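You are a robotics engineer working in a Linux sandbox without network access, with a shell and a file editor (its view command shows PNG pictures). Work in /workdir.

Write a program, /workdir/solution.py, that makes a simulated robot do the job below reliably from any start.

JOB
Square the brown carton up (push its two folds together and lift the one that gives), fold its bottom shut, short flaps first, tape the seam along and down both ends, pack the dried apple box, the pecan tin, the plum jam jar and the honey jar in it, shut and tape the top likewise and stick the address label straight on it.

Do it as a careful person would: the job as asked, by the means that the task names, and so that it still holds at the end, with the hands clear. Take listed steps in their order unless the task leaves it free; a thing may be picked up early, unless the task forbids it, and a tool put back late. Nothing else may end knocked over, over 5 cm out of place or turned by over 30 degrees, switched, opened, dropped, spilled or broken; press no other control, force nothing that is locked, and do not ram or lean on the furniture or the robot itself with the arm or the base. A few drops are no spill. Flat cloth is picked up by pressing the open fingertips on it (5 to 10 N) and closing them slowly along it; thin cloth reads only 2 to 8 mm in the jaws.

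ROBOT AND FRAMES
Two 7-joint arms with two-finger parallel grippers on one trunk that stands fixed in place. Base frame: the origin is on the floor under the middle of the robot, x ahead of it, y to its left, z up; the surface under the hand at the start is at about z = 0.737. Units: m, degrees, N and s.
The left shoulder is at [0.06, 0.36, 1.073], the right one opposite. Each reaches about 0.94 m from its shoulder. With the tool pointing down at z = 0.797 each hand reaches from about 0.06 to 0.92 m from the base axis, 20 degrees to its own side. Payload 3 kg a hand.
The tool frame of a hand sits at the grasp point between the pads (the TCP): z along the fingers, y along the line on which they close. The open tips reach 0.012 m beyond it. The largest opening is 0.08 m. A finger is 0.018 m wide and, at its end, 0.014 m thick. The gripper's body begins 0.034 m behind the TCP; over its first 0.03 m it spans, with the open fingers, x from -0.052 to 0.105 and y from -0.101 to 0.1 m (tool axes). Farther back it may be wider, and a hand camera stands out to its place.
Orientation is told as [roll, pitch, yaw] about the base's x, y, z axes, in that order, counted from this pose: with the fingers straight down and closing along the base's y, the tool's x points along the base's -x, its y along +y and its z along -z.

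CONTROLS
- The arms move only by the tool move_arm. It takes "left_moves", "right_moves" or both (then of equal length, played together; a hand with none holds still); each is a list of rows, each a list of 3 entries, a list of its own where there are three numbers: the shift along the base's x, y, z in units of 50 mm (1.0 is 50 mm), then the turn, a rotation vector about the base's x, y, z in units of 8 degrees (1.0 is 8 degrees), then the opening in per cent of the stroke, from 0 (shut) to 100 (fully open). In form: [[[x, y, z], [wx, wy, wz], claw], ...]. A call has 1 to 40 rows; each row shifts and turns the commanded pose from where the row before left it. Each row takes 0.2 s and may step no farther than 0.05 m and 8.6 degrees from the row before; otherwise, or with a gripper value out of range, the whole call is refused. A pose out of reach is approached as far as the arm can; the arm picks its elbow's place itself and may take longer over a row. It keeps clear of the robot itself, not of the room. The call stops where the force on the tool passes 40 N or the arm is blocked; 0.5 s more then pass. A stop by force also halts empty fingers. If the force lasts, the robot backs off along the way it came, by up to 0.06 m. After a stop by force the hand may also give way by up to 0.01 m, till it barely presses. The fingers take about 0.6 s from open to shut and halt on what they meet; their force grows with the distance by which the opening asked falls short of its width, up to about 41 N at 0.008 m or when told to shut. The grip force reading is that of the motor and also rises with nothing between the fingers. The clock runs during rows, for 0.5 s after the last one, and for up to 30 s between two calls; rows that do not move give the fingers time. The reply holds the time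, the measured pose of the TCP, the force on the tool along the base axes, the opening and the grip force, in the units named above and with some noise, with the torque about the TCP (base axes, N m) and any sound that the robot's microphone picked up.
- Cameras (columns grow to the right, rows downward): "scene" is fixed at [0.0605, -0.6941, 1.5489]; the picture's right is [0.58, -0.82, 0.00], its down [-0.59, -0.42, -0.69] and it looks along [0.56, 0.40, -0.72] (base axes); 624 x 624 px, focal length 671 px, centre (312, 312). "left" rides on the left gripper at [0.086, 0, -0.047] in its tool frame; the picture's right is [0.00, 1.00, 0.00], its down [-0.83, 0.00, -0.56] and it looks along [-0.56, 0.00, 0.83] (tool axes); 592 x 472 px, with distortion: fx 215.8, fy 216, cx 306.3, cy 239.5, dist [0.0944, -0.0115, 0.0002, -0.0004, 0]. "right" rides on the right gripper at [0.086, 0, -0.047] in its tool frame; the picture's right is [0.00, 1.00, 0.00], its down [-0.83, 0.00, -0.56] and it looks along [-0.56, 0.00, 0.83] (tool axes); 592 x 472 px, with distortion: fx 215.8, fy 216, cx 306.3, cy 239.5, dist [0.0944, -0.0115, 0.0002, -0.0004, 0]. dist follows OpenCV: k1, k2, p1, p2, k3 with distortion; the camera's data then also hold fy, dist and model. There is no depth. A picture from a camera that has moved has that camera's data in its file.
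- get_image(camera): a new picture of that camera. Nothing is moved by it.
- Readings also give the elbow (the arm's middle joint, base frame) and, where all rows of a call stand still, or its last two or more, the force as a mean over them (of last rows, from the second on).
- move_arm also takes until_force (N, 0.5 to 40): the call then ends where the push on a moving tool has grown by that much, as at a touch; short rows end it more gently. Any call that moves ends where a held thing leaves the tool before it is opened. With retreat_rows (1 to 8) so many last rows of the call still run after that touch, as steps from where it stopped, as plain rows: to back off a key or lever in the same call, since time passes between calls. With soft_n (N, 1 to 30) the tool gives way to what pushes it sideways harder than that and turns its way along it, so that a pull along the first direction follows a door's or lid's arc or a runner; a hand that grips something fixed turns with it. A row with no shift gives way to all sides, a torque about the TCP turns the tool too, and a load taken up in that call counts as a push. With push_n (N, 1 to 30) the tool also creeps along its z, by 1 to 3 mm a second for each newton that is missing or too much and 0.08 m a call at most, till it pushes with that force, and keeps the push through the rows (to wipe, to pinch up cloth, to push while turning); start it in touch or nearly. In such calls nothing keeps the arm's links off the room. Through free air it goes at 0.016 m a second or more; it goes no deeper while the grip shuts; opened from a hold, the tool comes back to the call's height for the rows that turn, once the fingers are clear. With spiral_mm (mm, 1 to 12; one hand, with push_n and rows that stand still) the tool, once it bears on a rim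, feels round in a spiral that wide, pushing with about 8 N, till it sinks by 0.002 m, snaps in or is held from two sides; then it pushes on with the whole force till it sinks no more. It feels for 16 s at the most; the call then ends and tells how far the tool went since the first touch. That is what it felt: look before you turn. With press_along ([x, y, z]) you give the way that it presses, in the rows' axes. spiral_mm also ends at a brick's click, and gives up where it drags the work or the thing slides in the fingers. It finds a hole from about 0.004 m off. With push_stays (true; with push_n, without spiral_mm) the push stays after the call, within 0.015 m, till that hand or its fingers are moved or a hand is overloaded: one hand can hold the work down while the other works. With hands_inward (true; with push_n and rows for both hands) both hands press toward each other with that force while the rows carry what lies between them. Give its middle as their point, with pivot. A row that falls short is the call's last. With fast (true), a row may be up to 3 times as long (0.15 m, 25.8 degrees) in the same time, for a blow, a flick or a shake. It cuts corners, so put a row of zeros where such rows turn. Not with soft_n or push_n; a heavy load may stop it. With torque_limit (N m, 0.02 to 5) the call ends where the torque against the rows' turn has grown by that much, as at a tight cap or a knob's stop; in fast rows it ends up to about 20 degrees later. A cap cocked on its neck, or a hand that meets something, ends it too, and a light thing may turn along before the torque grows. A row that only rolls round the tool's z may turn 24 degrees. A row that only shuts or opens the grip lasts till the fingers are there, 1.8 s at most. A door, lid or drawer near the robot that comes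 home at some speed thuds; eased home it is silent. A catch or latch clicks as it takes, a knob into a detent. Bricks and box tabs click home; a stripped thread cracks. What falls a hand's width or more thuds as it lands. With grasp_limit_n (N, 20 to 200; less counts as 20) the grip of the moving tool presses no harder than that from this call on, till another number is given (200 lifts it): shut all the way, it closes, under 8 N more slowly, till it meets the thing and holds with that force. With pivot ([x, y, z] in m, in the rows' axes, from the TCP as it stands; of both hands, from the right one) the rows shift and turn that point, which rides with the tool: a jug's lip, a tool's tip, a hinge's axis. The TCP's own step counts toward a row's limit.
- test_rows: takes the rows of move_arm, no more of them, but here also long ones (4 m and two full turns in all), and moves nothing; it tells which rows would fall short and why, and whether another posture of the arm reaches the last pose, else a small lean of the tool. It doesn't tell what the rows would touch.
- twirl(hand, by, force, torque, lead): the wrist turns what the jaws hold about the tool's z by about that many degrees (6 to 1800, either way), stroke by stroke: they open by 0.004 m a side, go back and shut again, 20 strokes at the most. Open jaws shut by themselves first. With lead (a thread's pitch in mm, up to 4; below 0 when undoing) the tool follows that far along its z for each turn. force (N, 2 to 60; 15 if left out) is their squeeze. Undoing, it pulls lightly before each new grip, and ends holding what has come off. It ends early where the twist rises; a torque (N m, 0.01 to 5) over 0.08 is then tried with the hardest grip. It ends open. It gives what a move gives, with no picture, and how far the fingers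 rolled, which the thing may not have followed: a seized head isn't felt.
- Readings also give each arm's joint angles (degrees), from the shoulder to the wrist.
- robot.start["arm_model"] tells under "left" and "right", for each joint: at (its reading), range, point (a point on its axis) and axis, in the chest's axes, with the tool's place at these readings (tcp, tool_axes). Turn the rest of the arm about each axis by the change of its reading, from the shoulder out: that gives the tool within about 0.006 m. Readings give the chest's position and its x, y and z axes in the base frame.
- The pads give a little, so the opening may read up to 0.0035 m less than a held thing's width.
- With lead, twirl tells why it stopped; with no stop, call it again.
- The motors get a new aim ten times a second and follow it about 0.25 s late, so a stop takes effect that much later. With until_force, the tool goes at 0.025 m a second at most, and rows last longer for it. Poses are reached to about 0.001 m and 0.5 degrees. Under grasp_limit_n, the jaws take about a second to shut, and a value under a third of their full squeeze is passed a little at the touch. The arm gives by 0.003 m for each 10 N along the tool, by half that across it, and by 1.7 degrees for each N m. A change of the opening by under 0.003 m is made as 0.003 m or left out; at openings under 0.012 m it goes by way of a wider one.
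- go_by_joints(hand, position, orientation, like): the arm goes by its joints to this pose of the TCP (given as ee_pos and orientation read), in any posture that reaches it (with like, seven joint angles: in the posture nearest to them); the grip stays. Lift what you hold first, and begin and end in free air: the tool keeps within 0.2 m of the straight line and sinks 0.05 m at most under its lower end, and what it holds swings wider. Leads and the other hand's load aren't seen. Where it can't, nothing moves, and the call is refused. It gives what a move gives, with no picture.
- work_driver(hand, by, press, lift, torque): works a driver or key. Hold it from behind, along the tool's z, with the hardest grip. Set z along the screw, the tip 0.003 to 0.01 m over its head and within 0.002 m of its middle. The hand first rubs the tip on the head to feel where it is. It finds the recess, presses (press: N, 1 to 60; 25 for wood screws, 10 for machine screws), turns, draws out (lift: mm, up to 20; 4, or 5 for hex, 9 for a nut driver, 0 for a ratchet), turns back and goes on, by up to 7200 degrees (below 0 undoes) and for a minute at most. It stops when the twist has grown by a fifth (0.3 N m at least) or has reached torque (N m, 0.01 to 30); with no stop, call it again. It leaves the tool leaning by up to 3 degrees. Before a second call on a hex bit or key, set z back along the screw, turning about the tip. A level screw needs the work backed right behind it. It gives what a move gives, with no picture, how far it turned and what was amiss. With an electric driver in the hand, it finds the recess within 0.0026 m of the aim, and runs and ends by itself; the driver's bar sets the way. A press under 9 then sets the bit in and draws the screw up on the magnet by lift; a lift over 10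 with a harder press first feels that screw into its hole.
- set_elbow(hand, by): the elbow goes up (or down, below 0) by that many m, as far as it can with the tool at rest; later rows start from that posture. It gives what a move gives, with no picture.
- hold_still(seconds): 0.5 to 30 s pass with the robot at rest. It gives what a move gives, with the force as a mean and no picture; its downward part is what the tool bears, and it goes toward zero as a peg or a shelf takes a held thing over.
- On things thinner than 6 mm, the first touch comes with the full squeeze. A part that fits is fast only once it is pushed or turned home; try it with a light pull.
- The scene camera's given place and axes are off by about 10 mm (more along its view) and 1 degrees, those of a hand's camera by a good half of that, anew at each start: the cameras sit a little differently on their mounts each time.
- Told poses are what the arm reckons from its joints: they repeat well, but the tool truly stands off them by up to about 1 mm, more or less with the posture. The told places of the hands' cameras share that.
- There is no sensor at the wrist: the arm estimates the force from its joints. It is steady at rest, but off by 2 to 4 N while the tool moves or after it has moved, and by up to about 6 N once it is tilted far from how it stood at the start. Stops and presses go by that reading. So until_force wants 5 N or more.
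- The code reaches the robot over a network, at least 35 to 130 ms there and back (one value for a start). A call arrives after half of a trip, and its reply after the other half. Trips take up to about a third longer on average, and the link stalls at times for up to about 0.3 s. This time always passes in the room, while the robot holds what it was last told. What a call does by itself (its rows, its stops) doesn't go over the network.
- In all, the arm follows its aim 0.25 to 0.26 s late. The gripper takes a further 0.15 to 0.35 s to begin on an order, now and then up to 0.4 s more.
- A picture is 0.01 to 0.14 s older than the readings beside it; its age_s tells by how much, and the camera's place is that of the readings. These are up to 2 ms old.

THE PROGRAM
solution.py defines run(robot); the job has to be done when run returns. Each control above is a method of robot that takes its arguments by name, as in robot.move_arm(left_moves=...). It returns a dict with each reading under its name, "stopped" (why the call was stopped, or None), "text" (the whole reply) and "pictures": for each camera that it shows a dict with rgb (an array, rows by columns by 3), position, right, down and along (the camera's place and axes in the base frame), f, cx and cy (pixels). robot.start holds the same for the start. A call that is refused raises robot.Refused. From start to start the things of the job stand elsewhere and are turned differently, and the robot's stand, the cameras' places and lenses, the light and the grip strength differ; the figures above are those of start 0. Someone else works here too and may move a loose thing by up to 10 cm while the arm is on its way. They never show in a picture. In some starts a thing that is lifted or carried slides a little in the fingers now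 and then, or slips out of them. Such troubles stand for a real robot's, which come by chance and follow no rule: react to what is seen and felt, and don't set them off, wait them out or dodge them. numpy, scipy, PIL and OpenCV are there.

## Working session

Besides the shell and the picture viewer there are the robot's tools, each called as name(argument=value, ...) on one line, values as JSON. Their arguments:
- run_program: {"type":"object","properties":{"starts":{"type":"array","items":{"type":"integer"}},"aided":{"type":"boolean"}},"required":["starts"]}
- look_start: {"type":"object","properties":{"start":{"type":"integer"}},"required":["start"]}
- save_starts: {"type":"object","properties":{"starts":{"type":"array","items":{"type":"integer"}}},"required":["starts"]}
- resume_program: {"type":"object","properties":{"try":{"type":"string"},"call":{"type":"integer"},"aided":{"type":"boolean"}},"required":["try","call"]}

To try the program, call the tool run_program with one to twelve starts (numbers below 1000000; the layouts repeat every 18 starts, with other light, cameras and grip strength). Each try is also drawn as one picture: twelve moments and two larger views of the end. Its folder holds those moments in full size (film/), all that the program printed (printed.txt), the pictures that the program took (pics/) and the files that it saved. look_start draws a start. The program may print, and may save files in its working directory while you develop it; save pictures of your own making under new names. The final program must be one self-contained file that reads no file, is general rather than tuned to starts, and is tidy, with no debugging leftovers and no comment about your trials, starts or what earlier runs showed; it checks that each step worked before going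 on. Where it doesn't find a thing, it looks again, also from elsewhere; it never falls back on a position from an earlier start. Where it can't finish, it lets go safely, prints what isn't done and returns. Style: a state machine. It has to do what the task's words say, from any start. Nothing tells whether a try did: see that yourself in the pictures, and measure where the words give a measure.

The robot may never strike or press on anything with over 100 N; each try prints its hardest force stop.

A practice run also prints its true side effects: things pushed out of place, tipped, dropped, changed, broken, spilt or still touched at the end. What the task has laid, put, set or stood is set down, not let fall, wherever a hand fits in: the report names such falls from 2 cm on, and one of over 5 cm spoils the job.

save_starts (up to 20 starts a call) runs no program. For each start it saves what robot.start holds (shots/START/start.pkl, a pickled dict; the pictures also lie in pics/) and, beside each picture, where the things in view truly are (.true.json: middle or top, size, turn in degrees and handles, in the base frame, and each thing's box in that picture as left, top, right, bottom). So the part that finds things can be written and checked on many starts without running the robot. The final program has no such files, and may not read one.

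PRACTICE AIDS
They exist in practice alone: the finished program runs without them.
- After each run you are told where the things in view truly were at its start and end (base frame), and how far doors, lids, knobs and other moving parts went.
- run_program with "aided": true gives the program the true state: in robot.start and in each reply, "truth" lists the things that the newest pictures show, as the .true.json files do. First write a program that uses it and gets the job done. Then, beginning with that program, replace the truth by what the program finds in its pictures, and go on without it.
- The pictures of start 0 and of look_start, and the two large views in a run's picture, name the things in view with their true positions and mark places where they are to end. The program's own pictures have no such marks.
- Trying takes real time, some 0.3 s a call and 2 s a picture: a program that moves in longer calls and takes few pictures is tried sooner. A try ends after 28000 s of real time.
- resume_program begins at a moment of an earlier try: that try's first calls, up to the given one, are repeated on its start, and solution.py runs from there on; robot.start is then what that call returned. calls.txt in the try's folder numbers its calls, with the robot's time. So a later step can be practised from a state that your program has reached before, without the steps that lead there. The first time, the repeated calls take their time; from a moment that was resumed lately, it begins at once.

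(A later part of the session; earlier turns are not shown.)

View /workdir/view/m.png

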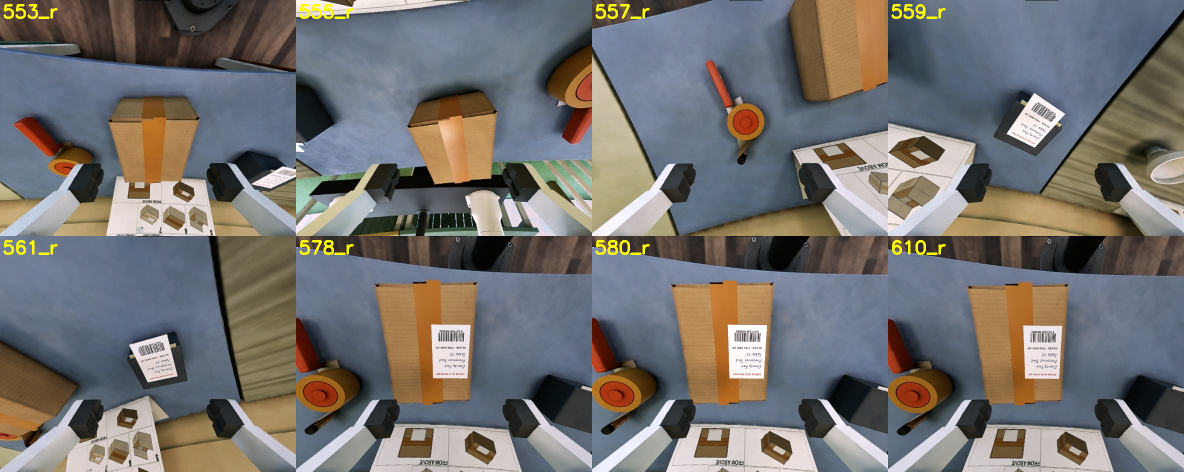

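```bash
cd /workdir && cat src/h_worker.py
```

```text
# --------------------------------------------------------------------------- looking and handling

SURE = 0.62
OPEN, SHUT = (0, 0, 0, 0), (90, 90, 90, 90)
GRIP_FORCE = {APPLES: 20, PECANS: 30}
JAR_LEAN = {JAM: 15, HONEY: 0}


def bottom_up(right, left, short, shear=90):
    return resting(carton(shear, OPEN, (right, short, left, short)))


def claw_for(found):
    """The opening that lets the fingers down on both sides of one of the goods."""
    return (found.shape.size[1] + 0.013) / 0.0008


def gun_grasp(found):
    return (vec(-0.1, 0.027, 0.027), GUN_GRASP[1]) if found.shape is OVERTURNED_GUN else GUN_GRASP


def upright(right, left, far, near):
    return resting(carton(90, SHUT, (right, far, left, near)))


class Worker:
    """The skills that the steps of the job share."""

    def __init__(self, robot):
        self.arms = Arms(robot)
        self.room = Room(USUAL_TABLE, None)
        self.held, self.packed, self.packing = {}, [], False
        self.reserved = np.zeros((0, 3))

    @property
    def carton(self):
        return self.room.things[CARTON]

    def is_inside(self, point):
        """Whether the point lies in the carton while that stands open."""
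        return self.packing and distance(self.carton.local(point), block(LENGTH, WIDTH, 1, z=-0.5)) < 0

    # ---- moving

    def body(self, hand, pose):
        """Points of the hand and of what it holds."""
        points = [hand_points(pose, self.arms.claw[hand])]
        if hand in self.held:
            _, found, grasp = self.held[hand]
            points.append(in_tool(solid_points(found.shape.bounds), grasp) @ pose[1].T + pose[0])
        return np.vstack(points)

    def route(self, hand, goal):
        """A way to the goal that rises as far as it must to pass over everything, and comes down slowly."""
        for height in np.arange(0, 0.46, 0.03):
            ends = [within_reach(hand, pose, self.room.table + height) for pose in (self.arms.pose(hand), goal)]
            path = blend(hand, *ends)
            points = np.vstack([self.body(hand, pose) for pose in path])
            if min(self.room.clearance(points, self.room.things), points[:, 2].min() - self.room.table) > 0.02:
                break
        descent = np.linspace(path[-1][0], goal[0], 2 + int(norm(goal[0] - path[-1][0]) / 0.016))
        return path + [(place, goal[1]) for place in descent[1:]]

    def travel(self, goals, claw=None):
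        """Take the hands to their goals together, or else one after the other."""
        if claw is not None:
            self.arms.claw.update({hand: claw for hand in goals if hand not in self.held})
        step = 0.03 if any(hand in self.held for hand in goals) else 0.04
        self.arms.raise_elbows(goals)
        try:
            self.arms.move({hand: self.route(hand, goal) for hand, goal in goals.items()}, step)
        except FellShort:
            for hand, goal in goals.items():
                if self.arms.twisted(hand, 90):
                    with contextlib.suppress(FellShort):
                        self.arms.move({hand: [within_reach(hand, self.arms.pose(hand), self.room.table + 0.38)]})
                    self.arms.by_joints(hand, HOME[hand], ELBOW_UP)
                self.arms.raise_elbows(goals)
                self.arms.move({hand: self.route(hand, goal)}, step)
        self.arms.raise_elbows(goals)

    def park(self, *hands):
        away = [hand for hand in hands if norm(self.arms.pose(hand)[0] - HOME[hand][0]) > 0.02]
        if away:
            self.travel({hand: HOME[hand] for hand in away})
        for hand in away:
            if self.arms.twisted(hand, 20):
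                self.arms.by_joints(hand, HOME[hand], ELBOW_UP)

    def make_way(self, *working):
        self.park(*(hand for hand in HANDS if hand not in working))

    def approach(self, claw=None, **goals):
        """Travel to poses that are given in the carton's frame."""
        self.travel({hand: self.carton(goal)[0] for hand, goal in goals.items()}, claw)

    def reach_across(self, pose):
        """Bring the left hand near a level pose at the carton, in the posture that keeps its wrist off the table."""
        pose = within_reach("left", backed(self.carton(pose)[0], 0.1), self.room.table + 0.25)
        self.park(*HANDS)
        with contextlib.suppress(Trouble):
            self.arms.by_joints("left", pose, [40, 25, 0, 110, 120, 55, float(90 * pose[1][2, 0] - 65)])

    def go(self, left=(), right=(), **options):
        """Move through poses that are given in the carton's frame."""
        paths = {hand: self.carton(*poses) for hand, poses in zip(HANDS, (left, right)) if poses}
        return self.arms.move(paths, **options)

    def both(self, pose_of, stages, **options):
        self.go(*([pose_of(hand, *stage) for stage in stages] for hand in HANDS), **options)

    def lift(self, hand, height, **options):
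        self.arms.move({hand: [raised(self.arms.pose(hand), height)]}, **options)

    # ---- looking

    def look(self, target, away, **angles):
        """Pictures of the target, by each named hand from its (yaw, tilt)."""
        self.make_way(*angles, *self.held)
        with contextlib.suppress(FellShort):
            self.travel({hand: viewpoint(hand, target, away, *angle) for hand, angle in angles.items()}, claw=100)
        return [self.arms.view(hand) for hand in angles]

    def overview(self):
        sights = zip(HANDS, (0.08, -0.42))
        self.travel({hand: viewpoint(hand, vec(0.64, y, self.room.table), 0.48, 0, 18) for hand, y in sights}, claw=100)
        return [self.arms.view(hand) for hand in HANDS]

    def match(self, name, views, near=None, within=0.12):
        """The best match of the thing in the views, anywhere on the table or near a place."""
        places = self.room.places(0.01)
        if near is not None:
            places = places[np.linalg.norm((places - near)[:, :2], axis=1) < within]
        for other in self.room.others(name, *GOODS[len(self.packed):], self.packing and CARTON):
            for part in self.room.things[other].blocks:
                gaps = distance(places + Z * (self.room.table + 0.02), part)
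                places = places[gaps > (0.02 if other in (GUN, *GOODS) else -0.008)]
        for view in views if self.packing else ():
            view.into(placed([block(LENGTH, WIDTH, 0, z=TOP_HINGE)], self.carton.pose, self.room.table))
        upright, *tipped = (shape.find(views, self.room.table, places) for shape in SHAPES[name])
        for found in tipped:
            found.trust *= 0.88
        return max([upright, *tipped], key=lambda found: found.trust)

    def locate(self, name, views=()):
        """Find the thing in the views, or else where it was, where it seems to be and all over the table."""
        def sight_of(found):
            hand = min(HANDS, key=lambda hand: norm(found.origin + 0.15 * Y - SHOULDER[hand]))
            return hand, *found.origin[:2], bearing(found.origin - SHOULDER[hand])

        sights = [("left", 0.6, 0.08, -35), ("right", 0.62, -0.5, 10), ("right", 0.68, -0.2, 70),
                  ("left", 0.72, 0.05, -80), ("right", 0.5, -0.25, -60), ("left", 0.5, 0.2, 30)]
        if name not in (*GOODS, LABEL):
            sights.insert(2, ("right", 0.6, -0.75, -35))
            sights.sort(key=lambda sight: sight[0] == "left")
        if self.packing:
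            sights.insert(0, ("right", *self.carton.pose - Z * 90))
        if name in self.room.things:
            sights.insert(0, sight_of(self.room.things[name]))
        likeliest = 0.4
        while True:
            found = self.match(name, views) if views else None
            if found and found.trust > SURE:
                self.room.things[name] = found
                return found
            if found and found.trust > likeliest:
                likeliest = found.trust + 0.05
                sights.insert(1, sight_of(found))
            if not sights:
                raise Trouble(f"the {name} is nowhere to be seen")
            hand, x, y, yaw = sights.pop(0)
            views = self.look(vec(x, y, self.room.table), 0.38, **{hand: (yaw, 10)})

    def confirm(self, name, hand):
        """Look at the thing from where the hand is, or else from elsewhere; returns whether it has stayed in place.

        The overturned tape gun shows its place more exactly from afar, so that place is kept.
        """
        before = self.room.things[name]
        found = self.match(name, [self.arms.view(hand)], before.origin)
        if found.shape is before.shape is OVERTURNED_GUN and norm(found.origin - before.origin) < 0.025:
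            return True
        self.room.things[name] = found = found if found.trust > SURE else self.locate(name)
        return np.allclose(found.shape.size, before.shape.size) and norm(found.origin - before.origin) < 0.012

    def look_at_carton(self, height, yaw=55, tilt=33):
        angles = {hand: (-SIDE[hand] * yaw, tilt) for hand in HANDS if hand not in self.held}
        return self.look(self.carton.at(0, 0, height / 2), 0.42, **angles)

    def see_carton(self, model, guesses, slack, views=None):
        """Fit the carton's pose and a model's angles, from the guess that covers it best; returns the angles."""
        table, expected = self.room.table, self.carton.pose

        def fitted(pose, angles):
            return fit(views, lambda x: placed(model(*x[3:]), x, table), [*pose, *angles], [0.01, 0.01, 4, *slack],
                       "card", "table paper", (16, 8, 4, 3))

        def covered(pose, angles):
            solid = placed(model(*angles), pose, table)
            return sum((3 * view.mask("card dark orange") - 2 * view.valid)[view.cover(solid)].sum() for view in views)

        for sight in ((), (80, 38), (42, 48)):
            views = views or self.look_at_carton(corners_of(model(*guesses[0]))[:, 2].max(), *sight)
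            fits = [fitted(expected, guesses[0])]
            if fits[0][1] < 0.6:
                poses = grid(span(expected[0], 0.15, 0.015), span(expected[1], 0.15, 0.015), span(expected[2], 42, 7))
                for angles in guesses:
                    probes = [(solid_points(model(*angles))[::5] * 0.95, "card", 1)]
                    fits.append(fitted(search(views, probes, poses, table)[0], angles))
            pose = max(fits, key=lambda f: f[1])[0][:3]
            best, edges = fitted(pose, guesses[np.argmax([covered(pose, angles) for angles in guesses])])
            if edges > 0.45:
                self.note_carton(model(*best[3:]), best, edges)
                return best[3:]
            views = None
        raise Trouble("the carton does not look as it should")

    def note_carton(self, solid, pose, trust=1.0):
        low, high = corners_of(solid).min(0), corners_of(solid).max(0)
        shape = Shape(solid, [], [], "card", bounds=[slab(low, *np.diag(high - low))])
        self.room.things[CARTON] = Found(shape, pose, self.room.table, trust)

    # ---- picking and placing

    def fits(self, hand, pose, claw, name):
        """The room to spare for the hand in this pose, at the named thing."""
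        spare = min(ease(hand, *pose), ease(hand, *backed(pose, 0.07)))
        if spare < 0:
            return spare - 0.1
        points, others = hand_points(pose, claw), self.room.others(name)
        if self.is_inside(pose[0]):
            others.remove(CARTON)
            spare = min(spare, *(room_inside(self.carton.local(points - way * pose[1][:, 2])) for way in (0, 0.08)))
        return min(spare, points[:len(PALM), 2].min() - self.room.table, self.room.clearance(points, others))

    def grasps(self, name, found, hand, packing=False, room=0.003):
        """The grasps, in the thing's frame, that this hand has room for; the best come first."""
        top, is_round = found.shape.size[2], len(found.shape.turns) == 1
        if name in JAR_LEAN:
            heights = [top - (0.011 if is_round else 0.02)]
            offsets = [0] if is_round else span(0, 0.012, 0.012)
            slants = [(JAR_LEAN[name], 0)] if packing else [*itertools.product((0, 7, 15, -15, -30, -45), offsets)]
        else:
            heights = [top - 0.008, top - 0.004]
            slants = [(0, 0.006)] if packing else [*itertools.product((0, 12, -12), span(0, 0.02, 0.01)), (-28, 0.018)]
        rated = []
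        for height, turn, (lean, offset) in itertools.product(heights, range(0, 360, 10 if is_round else 180), slants):
            grasp = box_grasp(height, turn, lean, offset)
            pose, = found(grasp)
            spare = self.fits(hand, pose, claw_for(found), name)
            fuss = abs(lean) + 300 * (abs(offset) + height) + abs(wrist_angle(hand, *pose)) / 20
            if spare > room:
                rated.append((fuss / 5000 - min(spare, 0.015), grasp))
        return [grasp for _, grasp in sorted(rated, key=lambda r: r[0])]

    def take(self, name, hand, choose):
        """Pick the thing up with the grasp that choose gives for it; on the table, look again just before."""
        def hover(height, claw):
            found = self.room.things[name]
            grasp = choose(found)
            self.make_way(hand)
            self.travel({hand: backed(found(grasp)[0], height)}, claw)
            return found, grasp

        inside = self.is_inside(self.room.things[name].origin)
        for _ in range(1 if inside else 5):
            found, _ = hover(0.08, 100)
            if not (inside or self.confirm(name, hand)):
                continue
            width, claw = (0.022, 60) if name == GUN else (found.shape.size[1], claw_for(found))
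            found, grasp = hover(0.06, claw)
            pose, = found(grasp)
            short = 0
            if self.arms.move({hand: [pose]}, 0.003, until_force=12):
                short = norm(self.arms.pose(hand)[0] - pose[0])
            if short <= (0 if name == GUN else 0.005):
                self.arms.grip(hand, 0, grasp_limit_n=GRIP_FORCE.get(name, 200))
                if abs(self.arms.opening(hand) - width) < 0.005:
                    self.held[hand] = name, self.room.things.pop(name), backed(grasp, short)
                    self.arms.move({hand: [backed(pose, 0.03)]}, 0.01)
                    return self.held[hand][2]
                self.arms.grip(hand, claw, grasp_limit_n=200)
            self.arms.move({hand: [backed(pose, 0.08)]}, 0.02)
        raise Trouble(f"the fingers do not get round the {name}")

    def release(self, hand, claw=88):
        self.arms.grip(hand, claw, grasp_limit_n=200)
        return self.held.pop(hand)

    def put(self, hand, pose):
        """Set what the hand holds down on the table at pose (x, y, yaw)."""
        name, found, grasp = self.held[hand]
        there = Found(found.shape, pose, self.room.table, found.trust)
        goal, = there(grasp)
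        self.travel({hand: backed(goal, 0.03)})
        self.arms.move({hand: [goal]}, 0.005, until_force=14)
        self.release(hand, 60 if name == GUN else 88)
        self.room.things[name] = there
        self.arms.move({hand: [backed(goal, 0.07)]})

    def free_place(self, name, found, hand, grasp, for_packing):
        """Where the thing could be set down out of the way, if asked so that the right hand can pack it."""
        room, corners = self.room, solid_points(found.shape.bounds)
        places = room.places(0.02, 0.06)
        places = places[reach(hand, places + Z * (room.table + 0.1), DOWN) > -0.05]
        poses = (places[:, None] + grid([0], [0], found.yaw + vec(0, 45, -45, 90, -90))).reshape(-1, 3)
        points = np.array([placed([corners], pose, room.table)[0] for pose in poses])
        gaps = room.clearance(points, room.others(name))
        left, right = (np.linalg.norm((poses - SHOULDER[h])[:, :2], axis=1) > 0.76 for h in HANDS)
        cost = np.linalg.norm((poses - found.pose) * (1, 1, 0.0004), axis=1) + 0.6 * left + 0.3 * right * (1 + left)
        for gap, kept in ((0.04, 0.025), (0.02, 0.025), (0.012, 0.012)):
            for pose in poses[np.argsort(cost)][gaps[np.argsort(cost)] > gap]:
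                there = Found(found.shape, pose, room.table, found.trust)
                if (distance(self.reserved, there.blocks[0]).min(initial=1) > kept
                        and self.fits(hand, there(grasp)[0], 88, name) > kept / 3
                        and (not for_packing or self.grasps(name, there, "right", packing=True, room=0.01))):
                    return pose
        return None

    def shift_good(self, name, for_packing=False):
        """Move one of the goods to a free place; returns whether a hand could."""
        def carry(hand, room):
            def plan(found):
                for grasp in self.grasps(name, found, hand, room=room)[:3]:
                    place = self.free_place(name, found, hand, grasp, for_packing)
                    if place is not None:
                        return grasp, place
                raise Trouble(f"there is no room to move the {name}")

            try:
                plan(self.room.things[name])
            except Trouble:
                return False
            room -= 0.003
            self.take(name, hand, lambda found: plan(found)[0])
            self.put(hand, plan(self.held[hand][1])[1])
            return True

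        if self.is_inside(self.room.things[name].origin):
            return carry("right", -0.002)
        return (any(carry(hand, 0.003) for hand in HANDS) or name not in JAR_LEAN and self.pull_out(name)
                or any(carry(hand, -0.003) for hand in HANDS))

    def pull_out(self, name):
        """Slide a box by its top to where the fingers can get round it; returns whether a hand could."""
        found, room = self.room.things[name], self.room
        holds = [(hand, box_grasp(found.shape.size[2] + TIP + 0.002, turn, lean, offset)) for hand in HANDS
                 for turn in (90, 270, 60, 120, 240, 300) for lean in (0, 12, -12) for offset in (0, 0.01, -0.01)]
        hand, hold = max(holds, key=lambda way: min(0.012, self.fits(way[0], found(way[1])[0], 30, name)))
        for far, way in itertools.product((0.05, 0.08, 0.11, 0.14), range(0, 360, 15)):
            path = [Found(found.shape, pose, room.table, 1) for pose in
                    np.linspace(found.pose, found.pose + far * heading(way), 5)[1:]]
            if (distance(path[-1].origin, room.top) < -0.06
                    and all(room.clearance(solid_points(f.blocks), room.others(name)) > 0
                            and self.fits(hand, f(hold)[0], 30, name) > 0.002 for f in path)
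                    and self.grasps(name, path[-1], hand, room=0.008)):
                self.make_way(hand)
                self.slide(hand, found, hold, path[-1].pose, 8, 30)
                room.things[name] = path[-1]
                return True
        return False

    def slide(self, hand, found, grasp, goal, force, claw):
        """Press the pads on the thing and slide it over the table to goal (x, y, yaw).

        A wide thing turns with the pads only while it glides, so a sharp turn is made in small circles.
        """
        change = goal - found.pose
        circles = max(0, round((0.012 * abs(change[2]) - norm(change[:2])) / 0.05))
        way = [found.pose + share * change + 0.009 * heading(360 * circles * share) * min(circles, 1)
               for share in np.linspace(0, 1, 9 + 8 * circles)[1:-1]]
        self.travel({hand: raised(found(grasp)[0], 0.04)}, claw)
        self.arms.move({hand: found(grasp)}, 0.015)
        self.arms.press(hand, force)
        self.arms.aim[hand] = found(grasp)[0]
        self.arms.move({hand: [Frame(pose, self.room.table)(grasp)[0] for pose in (*way, goal)]}, 0.008,
                       touching=True, push_n=force, press_along=[0, 0, -1])
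        self.lift(hand, 0.06)
```

```bash
cd /workdir
cat src/a_base.py src/d_things.py
```

```text
"""Erect, pack, tape and label a brown carton with two arms.

The job is a state machine (class Job). Things are found with the two hand cameras
by fitting simple solid models to their outlines; the cameras' mounts are first
calibrated on the flat carton. Units: metres, degrees, newtons.
"""
import contextlib
import itertools

import cv2
import numpy as np
from scipy.spatial.transform import Rotation

# --------------------------------------------------------------------------- geometry

X, Y, Z = np.eye(3)
DOWN = np.diag([-1.0, 1.0, -1.0])
HANDS = ("left", "right")
SIDE = {"left": 1, "right": -1}


def vec(*values):
    return np.array(values, float)


def unit(v):
    return np.asarray(v, float) / np.linalg.norm(v)


def norm(v):
    return float(np.linalg.norm(v))


def cos(degrees):
    return np.cos(np.radians(degrees))


def sin(degrees):
    return np.sin(np.radians(degrees))


def heading(yaw):
    return vec(cos(yaw), sin(yaw), 0)


def bearing(v):
    return float(np.degrees(np.arctan2(v[1], v[0])))


def wrap(degrees, period=360):
    return (degrees + period / 2) % period - period / 2


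def rot(axis, degrees):
    x, y, z = unit(axis)
    k = np.array([[0, -z, y], [z, 0, -x], [-y, x, 0]])
    return np.eye(3) + sin(degrees) * k + (1 - cos(degrees)) * k @ k


def rotvec(matrix):
    return Rotation.from_matrix(matrix).as_rotvec(degrees=True)


def matrix(rotation_vector):
    return cv2.Rodrigues(np.radians(rotation_vector))[0]


def tool(z, x):
    """Tool axes with the fingers along z and the camera's side as near x as it can be."""
    z = unit(z)
    x = unit(x - z * (z @ x))
    return np.array([x, np.cross(z, x), z]).T


def leaning(toward, degrees):
    """The direction that leans from straight down toward a level direction."""
    return toward * sin(degrees) - Z * cos(degrees)


class Trouble(Exception):
    """A step could not be done."""


class FellShort(Trouble):
    """A hand did not get where it was sent."""



# --------------------------------------------------------------------------- the things

class Shape:
    """One way that a thing can rest: its solid, the blocks that bound it and the colours on and round it."""

    def __init__(self, solid, probes, turns, inner, outer="table", bounds=None):
        self.solid, self.probes, self.turns = solid, probes, turns
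        self.inner, self.outer, self.bounds = inner, outer, bounds or solid
        self.size = np.ptp(corners_of(solid), axis=0)

    def find(self, views, table, places):
        """The best match among the places (x, y, 0) on a table of that height."""
        first = scores(views, self.probes[:2], places, table)
        poses = (places[np.argsort(-first)[:500], None] + grid([0], [0], self.turns)).reshape(-1, 3)
        score, matches = scores(views, self.probes, poses, table), []
        while len(matches) < 4 and score.max() >= (0.45 if matches else 0):
            guess = poses[score.argmax()]
            pose, edges = fit(views, lambda p: placed(self.solid, p, table), guess, (0.01, 0.01, 8),
                              self.inner, self.outer)
            met = [scores(views, [probe], pose[None], table)[0] for probe in self.probes]
            weakest = min(share / probe[2] for share, probe in zip(met, self.probes) if probe[2] > 0.25)
            matches.append(Found(self, pose, table, (0.6 * sum(met) + 0.4 * edges) * min(1, 0.7 + weakest)))
            score[np.linalg.norm((poses - guess)[:, :2], axis=1) < 0.05] = 0
        return max(matches, key=lambda match: match.trust)


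class Frame:
    """A level frame on the table."""

    def __init__(self, pose, table):
        self.pose, self.yaw = vec(*pose[:3]), pose[2]
        self.origin, self.axes = vec(pose[0], pose[1], table), rot(Z, pose[2])

    def at(self, x, y, z):
        return self.origin + self.axes @ vec(x, y, z)

    def moved(self, along):
        return Frame([*self.at(along, 0, 0)[:2], self.yaw], self.origin[2])

    def __call__(self, *poses):
        """These tool poses, given in this frame, in the base frame."""
        return [(self.origin + self.axes @ place, self.axes @ axes) for place, axes in poses]

    def local(self, points):
        return (points - self.origin) @ self.axes


class Found(Frame):
    """Where a thing was seen, and how far the pictures bear that out (0 to 1)."""

    def __init__(self, shape, pose, table, trust):
        super().__init__(pose, table)
        self.shape, self.trust = shape, trust
        self.blocks = placed(shape.bounds, pose, table)


def box_shape(length, width, height, colour):
    probes = [(frame(length - 0.012, width - 0.008, height - 0.004), colour, 0.4),
              (grid(span(0, 0.04, 0.01), (-0.01, 0.01), [height / 2]), colour + " white", 0.3),
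              (frame(length + 0.04, width + 0.04, height / 2), "not " + colour, 0.3)]
    bounds = [block(length + 0.005, width + 0.005, height)]
    return Shape([block(length, width, height)], probes, range(0, 180, 10), "not table card", bounds=bounds)


def jar_shape(top):
    probes = [(np.vstack([circle(0.008, JAR_HEIGHT), circle(0.016, JAR_HEIGHT)]), top, 0.5),
              (circle(0.02, JAR_HEIGHT / 2), "not table", 0.2),
              (circle(0.042, JAR_HEIGHT), "not white " + top, 0.3)]
    bounds = [drum(JAR_RADIUS + 0.004, JAR_HEIGHT)]
    return Shape([drum(JAR_RADIUS, JAR_HEIGHT)], probes, [0], "not table", bounds=bounds)


def lying_jar_shapes(colour):
    """x points to the lid. The label may hide the body's colour, and the outline is almost square: both ways are tried."""
    def back(*along):
        return np.vstack([grid(along, [sin(a) * JAR_RADIUS], [(1 + cos(a)) * JAR_RADIUS]) for a in range(-40, 41, 20)])

    around = circle(0.05, JAR_RADIUS)
    probes = [(back(0.011, 0.017, 0.024), colour, 0.28), (back(-0.02, -0.011, -0.002), colour + " paper cream", 0.14),
              (frame(0.05, 0.044, JAR_RADIUS), "not table", 0.26), (around, "not " + colour, 0.14), (around, "table", 0.18)]
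    solid = resting([drum(JAR_RADIUS, JAR_HEIGHT, z=-JAR_HEIGHT / 2)], rot(Y, 90))
    return [Shape(solid, probes, np.r_[span(way, 40, 10), span(way + 180, 40, 10)], "not table",
                  bounds=[block(0.062, 0.056, 2 * JAR_RADIUS)]) for way in (0, 90)]


def gun_shape():
    """The origin is the middle of the roll; x points to the nose."""
    handle = block(0.127, 0.021, 0.027, -0.1255, -0.027, 0.016)
    probes = [(circle(0.02, 0.057), "red", 0.3), (circle(0.047, 0.056), "orange", 0.3),
              (grid(span(-0.13, 0.05, 0.01), [-0.027], [0.04]), "red pink", 0.4)]
    bounds = [drum(0.058, 0.058), handle, block(0.08, 0.06, 0.058, 0.08, -0.045)]
    return Shape([drum(0.054, 0.049, z=0.006), handle], probes, range(0, 360, 4), "orange red", bounds=bounds)


def overturned_gun_shape():
    """The tape gun with its side plate up, which hides half of the roll."""
    handle = block(0.127, 0.021, 0.027, -0.1255, 0.027, 0.01)
    rim = circle(0.045, 0.052)
    probes = [(rim, "not table", 0.15), (rim, "orange", 0.05), (rim[rim[:, 1] < -0.02], "orange", 0.26),
              (grid(span(-0.135, 0.04, 0.01), [0.027], [0.033]), "red pink", 0.3),
              (grid(span(-0.01, 0.05, 0.025), (0.005, 0.03), [0.057]), "not orange red", 0.26)]
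    bounds = [drum(0.058, 0.062), handle, block(0.08, 0.06, 0.07, 0.08, 0.045)]
    solid = [drum(0.054, 0.049, z=0.004), handle, block(0.11, 0.058, 0.002, -0.022, 0.016, 0.054)]
    return Shape(solid, probes, range(0, 360, 4), "not table", bounds=bounds)


def standing_gun_shape():
    """The tape gun on its roller and the end of its handle, with the side plate to its left."""
    probes = [(circle(0.018, 0.1), "orange card", 0.14), (circle(0.03, 0.08), "orange red card", 0.26),
              (grid(span(-0.135, 0.04, 0.01), [0], [0.02]), "red pink", 0.3),
              (grid(span(-0.14, 0.03, 0.015), (-0.04, 0.04), [0.01]), "table", 0.1),
              (grid(span(0, 0.03, 0.015), (-0.06, 0.06), [0.07]), "not orange red", 0.2)]
    parts = gun_shape().solid + [block(0.11, 0.058, 0.002, -0.022, -0.016)]
    solid = resting([part - Z * 0.03 for part in parts], rot(Y, -7) @ rot(X, 90))
    return Shape(solid, probes, range(0, 360, 4), "not table", bounds=[block(0.32, 0.06, 0.115, -0.035)])


def label_shape():
    """The label on its feeder; x points from its free end into the feeder."""
    probes = [(frame(0.104, 0.068, FEEDER_HEIGHT), "white", 0.5),
              (frame(0.14, 0.1, FEEDER_HEIGHT), "table dark card", 0.5)]
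    return Shape([block(0.115, 0.077, 0.001, z=FEEDER_HEIGHT)], probes, range(-72, 73, 6), "white", "table dark card",
                 [block(0.142, 0.12, FEEDER_HEIGHT + 0.003, 0.014)])


def laid_label_shape():
    probes = [(frame(0.104, 0.068, 0), "white", 0.5), (frame(0.14, 0.1, 0), "not white", 0.5)]
    return Shape([block(0.115, 0.077, 0.001)], probes, range(-90, 90, 6), "white", "not white")


def leaflet_shape():
    """The origin is the middle of its lower edge; x points to where it leans."""
    up = vec(sin(28), 0, cos(28))
    across = span(0, 0.2, 0.025)
    probes = [(grid([0], (-0.02, 0, 0.02), [0]) + up * 0.015, "paper", 0.05),
              (grid([-0.015], (-0.02, 0, 0.02), [0]), "table card", 0.05),
              (np.vstack([grid([0], across, [0]) + up * rise for rise in (0.015, 0.04)]), "paper", 0.4),
              (grid([-0.015], across, [0]), "table card", 0.3),
              (grid([0.01], (-0.25, -0.235, 0.235, 0.25), [0]), "not paper", 0.2)]
    board, with_stand = (slab(-Y * 0.211, Y * 0.422, up * 0.3, np.cross(Y, up) * depth) for depth in (0.003, 0.17))
    return Shape([board], probes, range(-45, 46, 3), "paper", bounds=[with_stand])


JAR_RADIUS, JAR_HEIGHT, FEEDER_HEIGHT = 0.0255, 0.057, 0.075
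APPLES, PECANS, JAM, HONEY = GOODS = ("dried apple box", "pecan tin", "plum jam jar", "honey jar")
CARTON, GUN, LABEL, LEAFLET = "carton", "tape gun", "address label", "leaflet"
OVERTURNED_GUN, STANDING_GUN, LAID_LABEL = overturned_gun_shape(), standing_gun_shape(), laid_label_shape()
SHAPES = {
    APPLES: [box_shape(0.105, 0.052, 0.034, "green"), box_shape(0.105, 0.034, 0.052, "green")],
    PECANS: [box_shape(0.09, 0.054, 0.03, "blue"), box_shape(0.09, 0.03, 0.054, "blue")],
    JAM: [jar_shape("pink"), *lying_jar_shapes("plum"), jar_shape("plum")],
    HONEY: [jar_shape("cream"), *lying_jar_shapes("orange"), jar_shape("orange")],
    GUN: [gun_shape(), OVERTURNED_GUN, STANDING_GUN],
    LABEL: [label_shape()],
    LEAFLET: [leaflet_shape()],
}


def table_outline(views, table):
    """The corners of the table's top: it lies where the most of its colour and the least of others is seen."""
    xs, ys, poses, score = span(0.75, 0.6, 0.01), span(-0.2, 0.9, 0.01), [], []
    says = [1.0 * view.mask("table") - view.mask("not table paper card") for view in views]
    for yaw in range(-20, 21):
        cells = grid(xs, ys, [table]) @ rot(Z, yaw).T
        votes = np.sign(sum(view.lookup(say, view.project(cells)) for view, say in zip(views, says)))
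        score.append(cv2.blur(votes.reshape(len(xs), -1), (121, 71), borderType=cv2.BORDER_CONSTANT).ravel())
        poses.append(cells + Z * (yaw - table))
    pose = np.array(poses)[score > np.max(score) - 0.006].mean(0)
    return placed([block(0.695, 1.2, 1.0, z=-0.5)], pose, table)[0]
```

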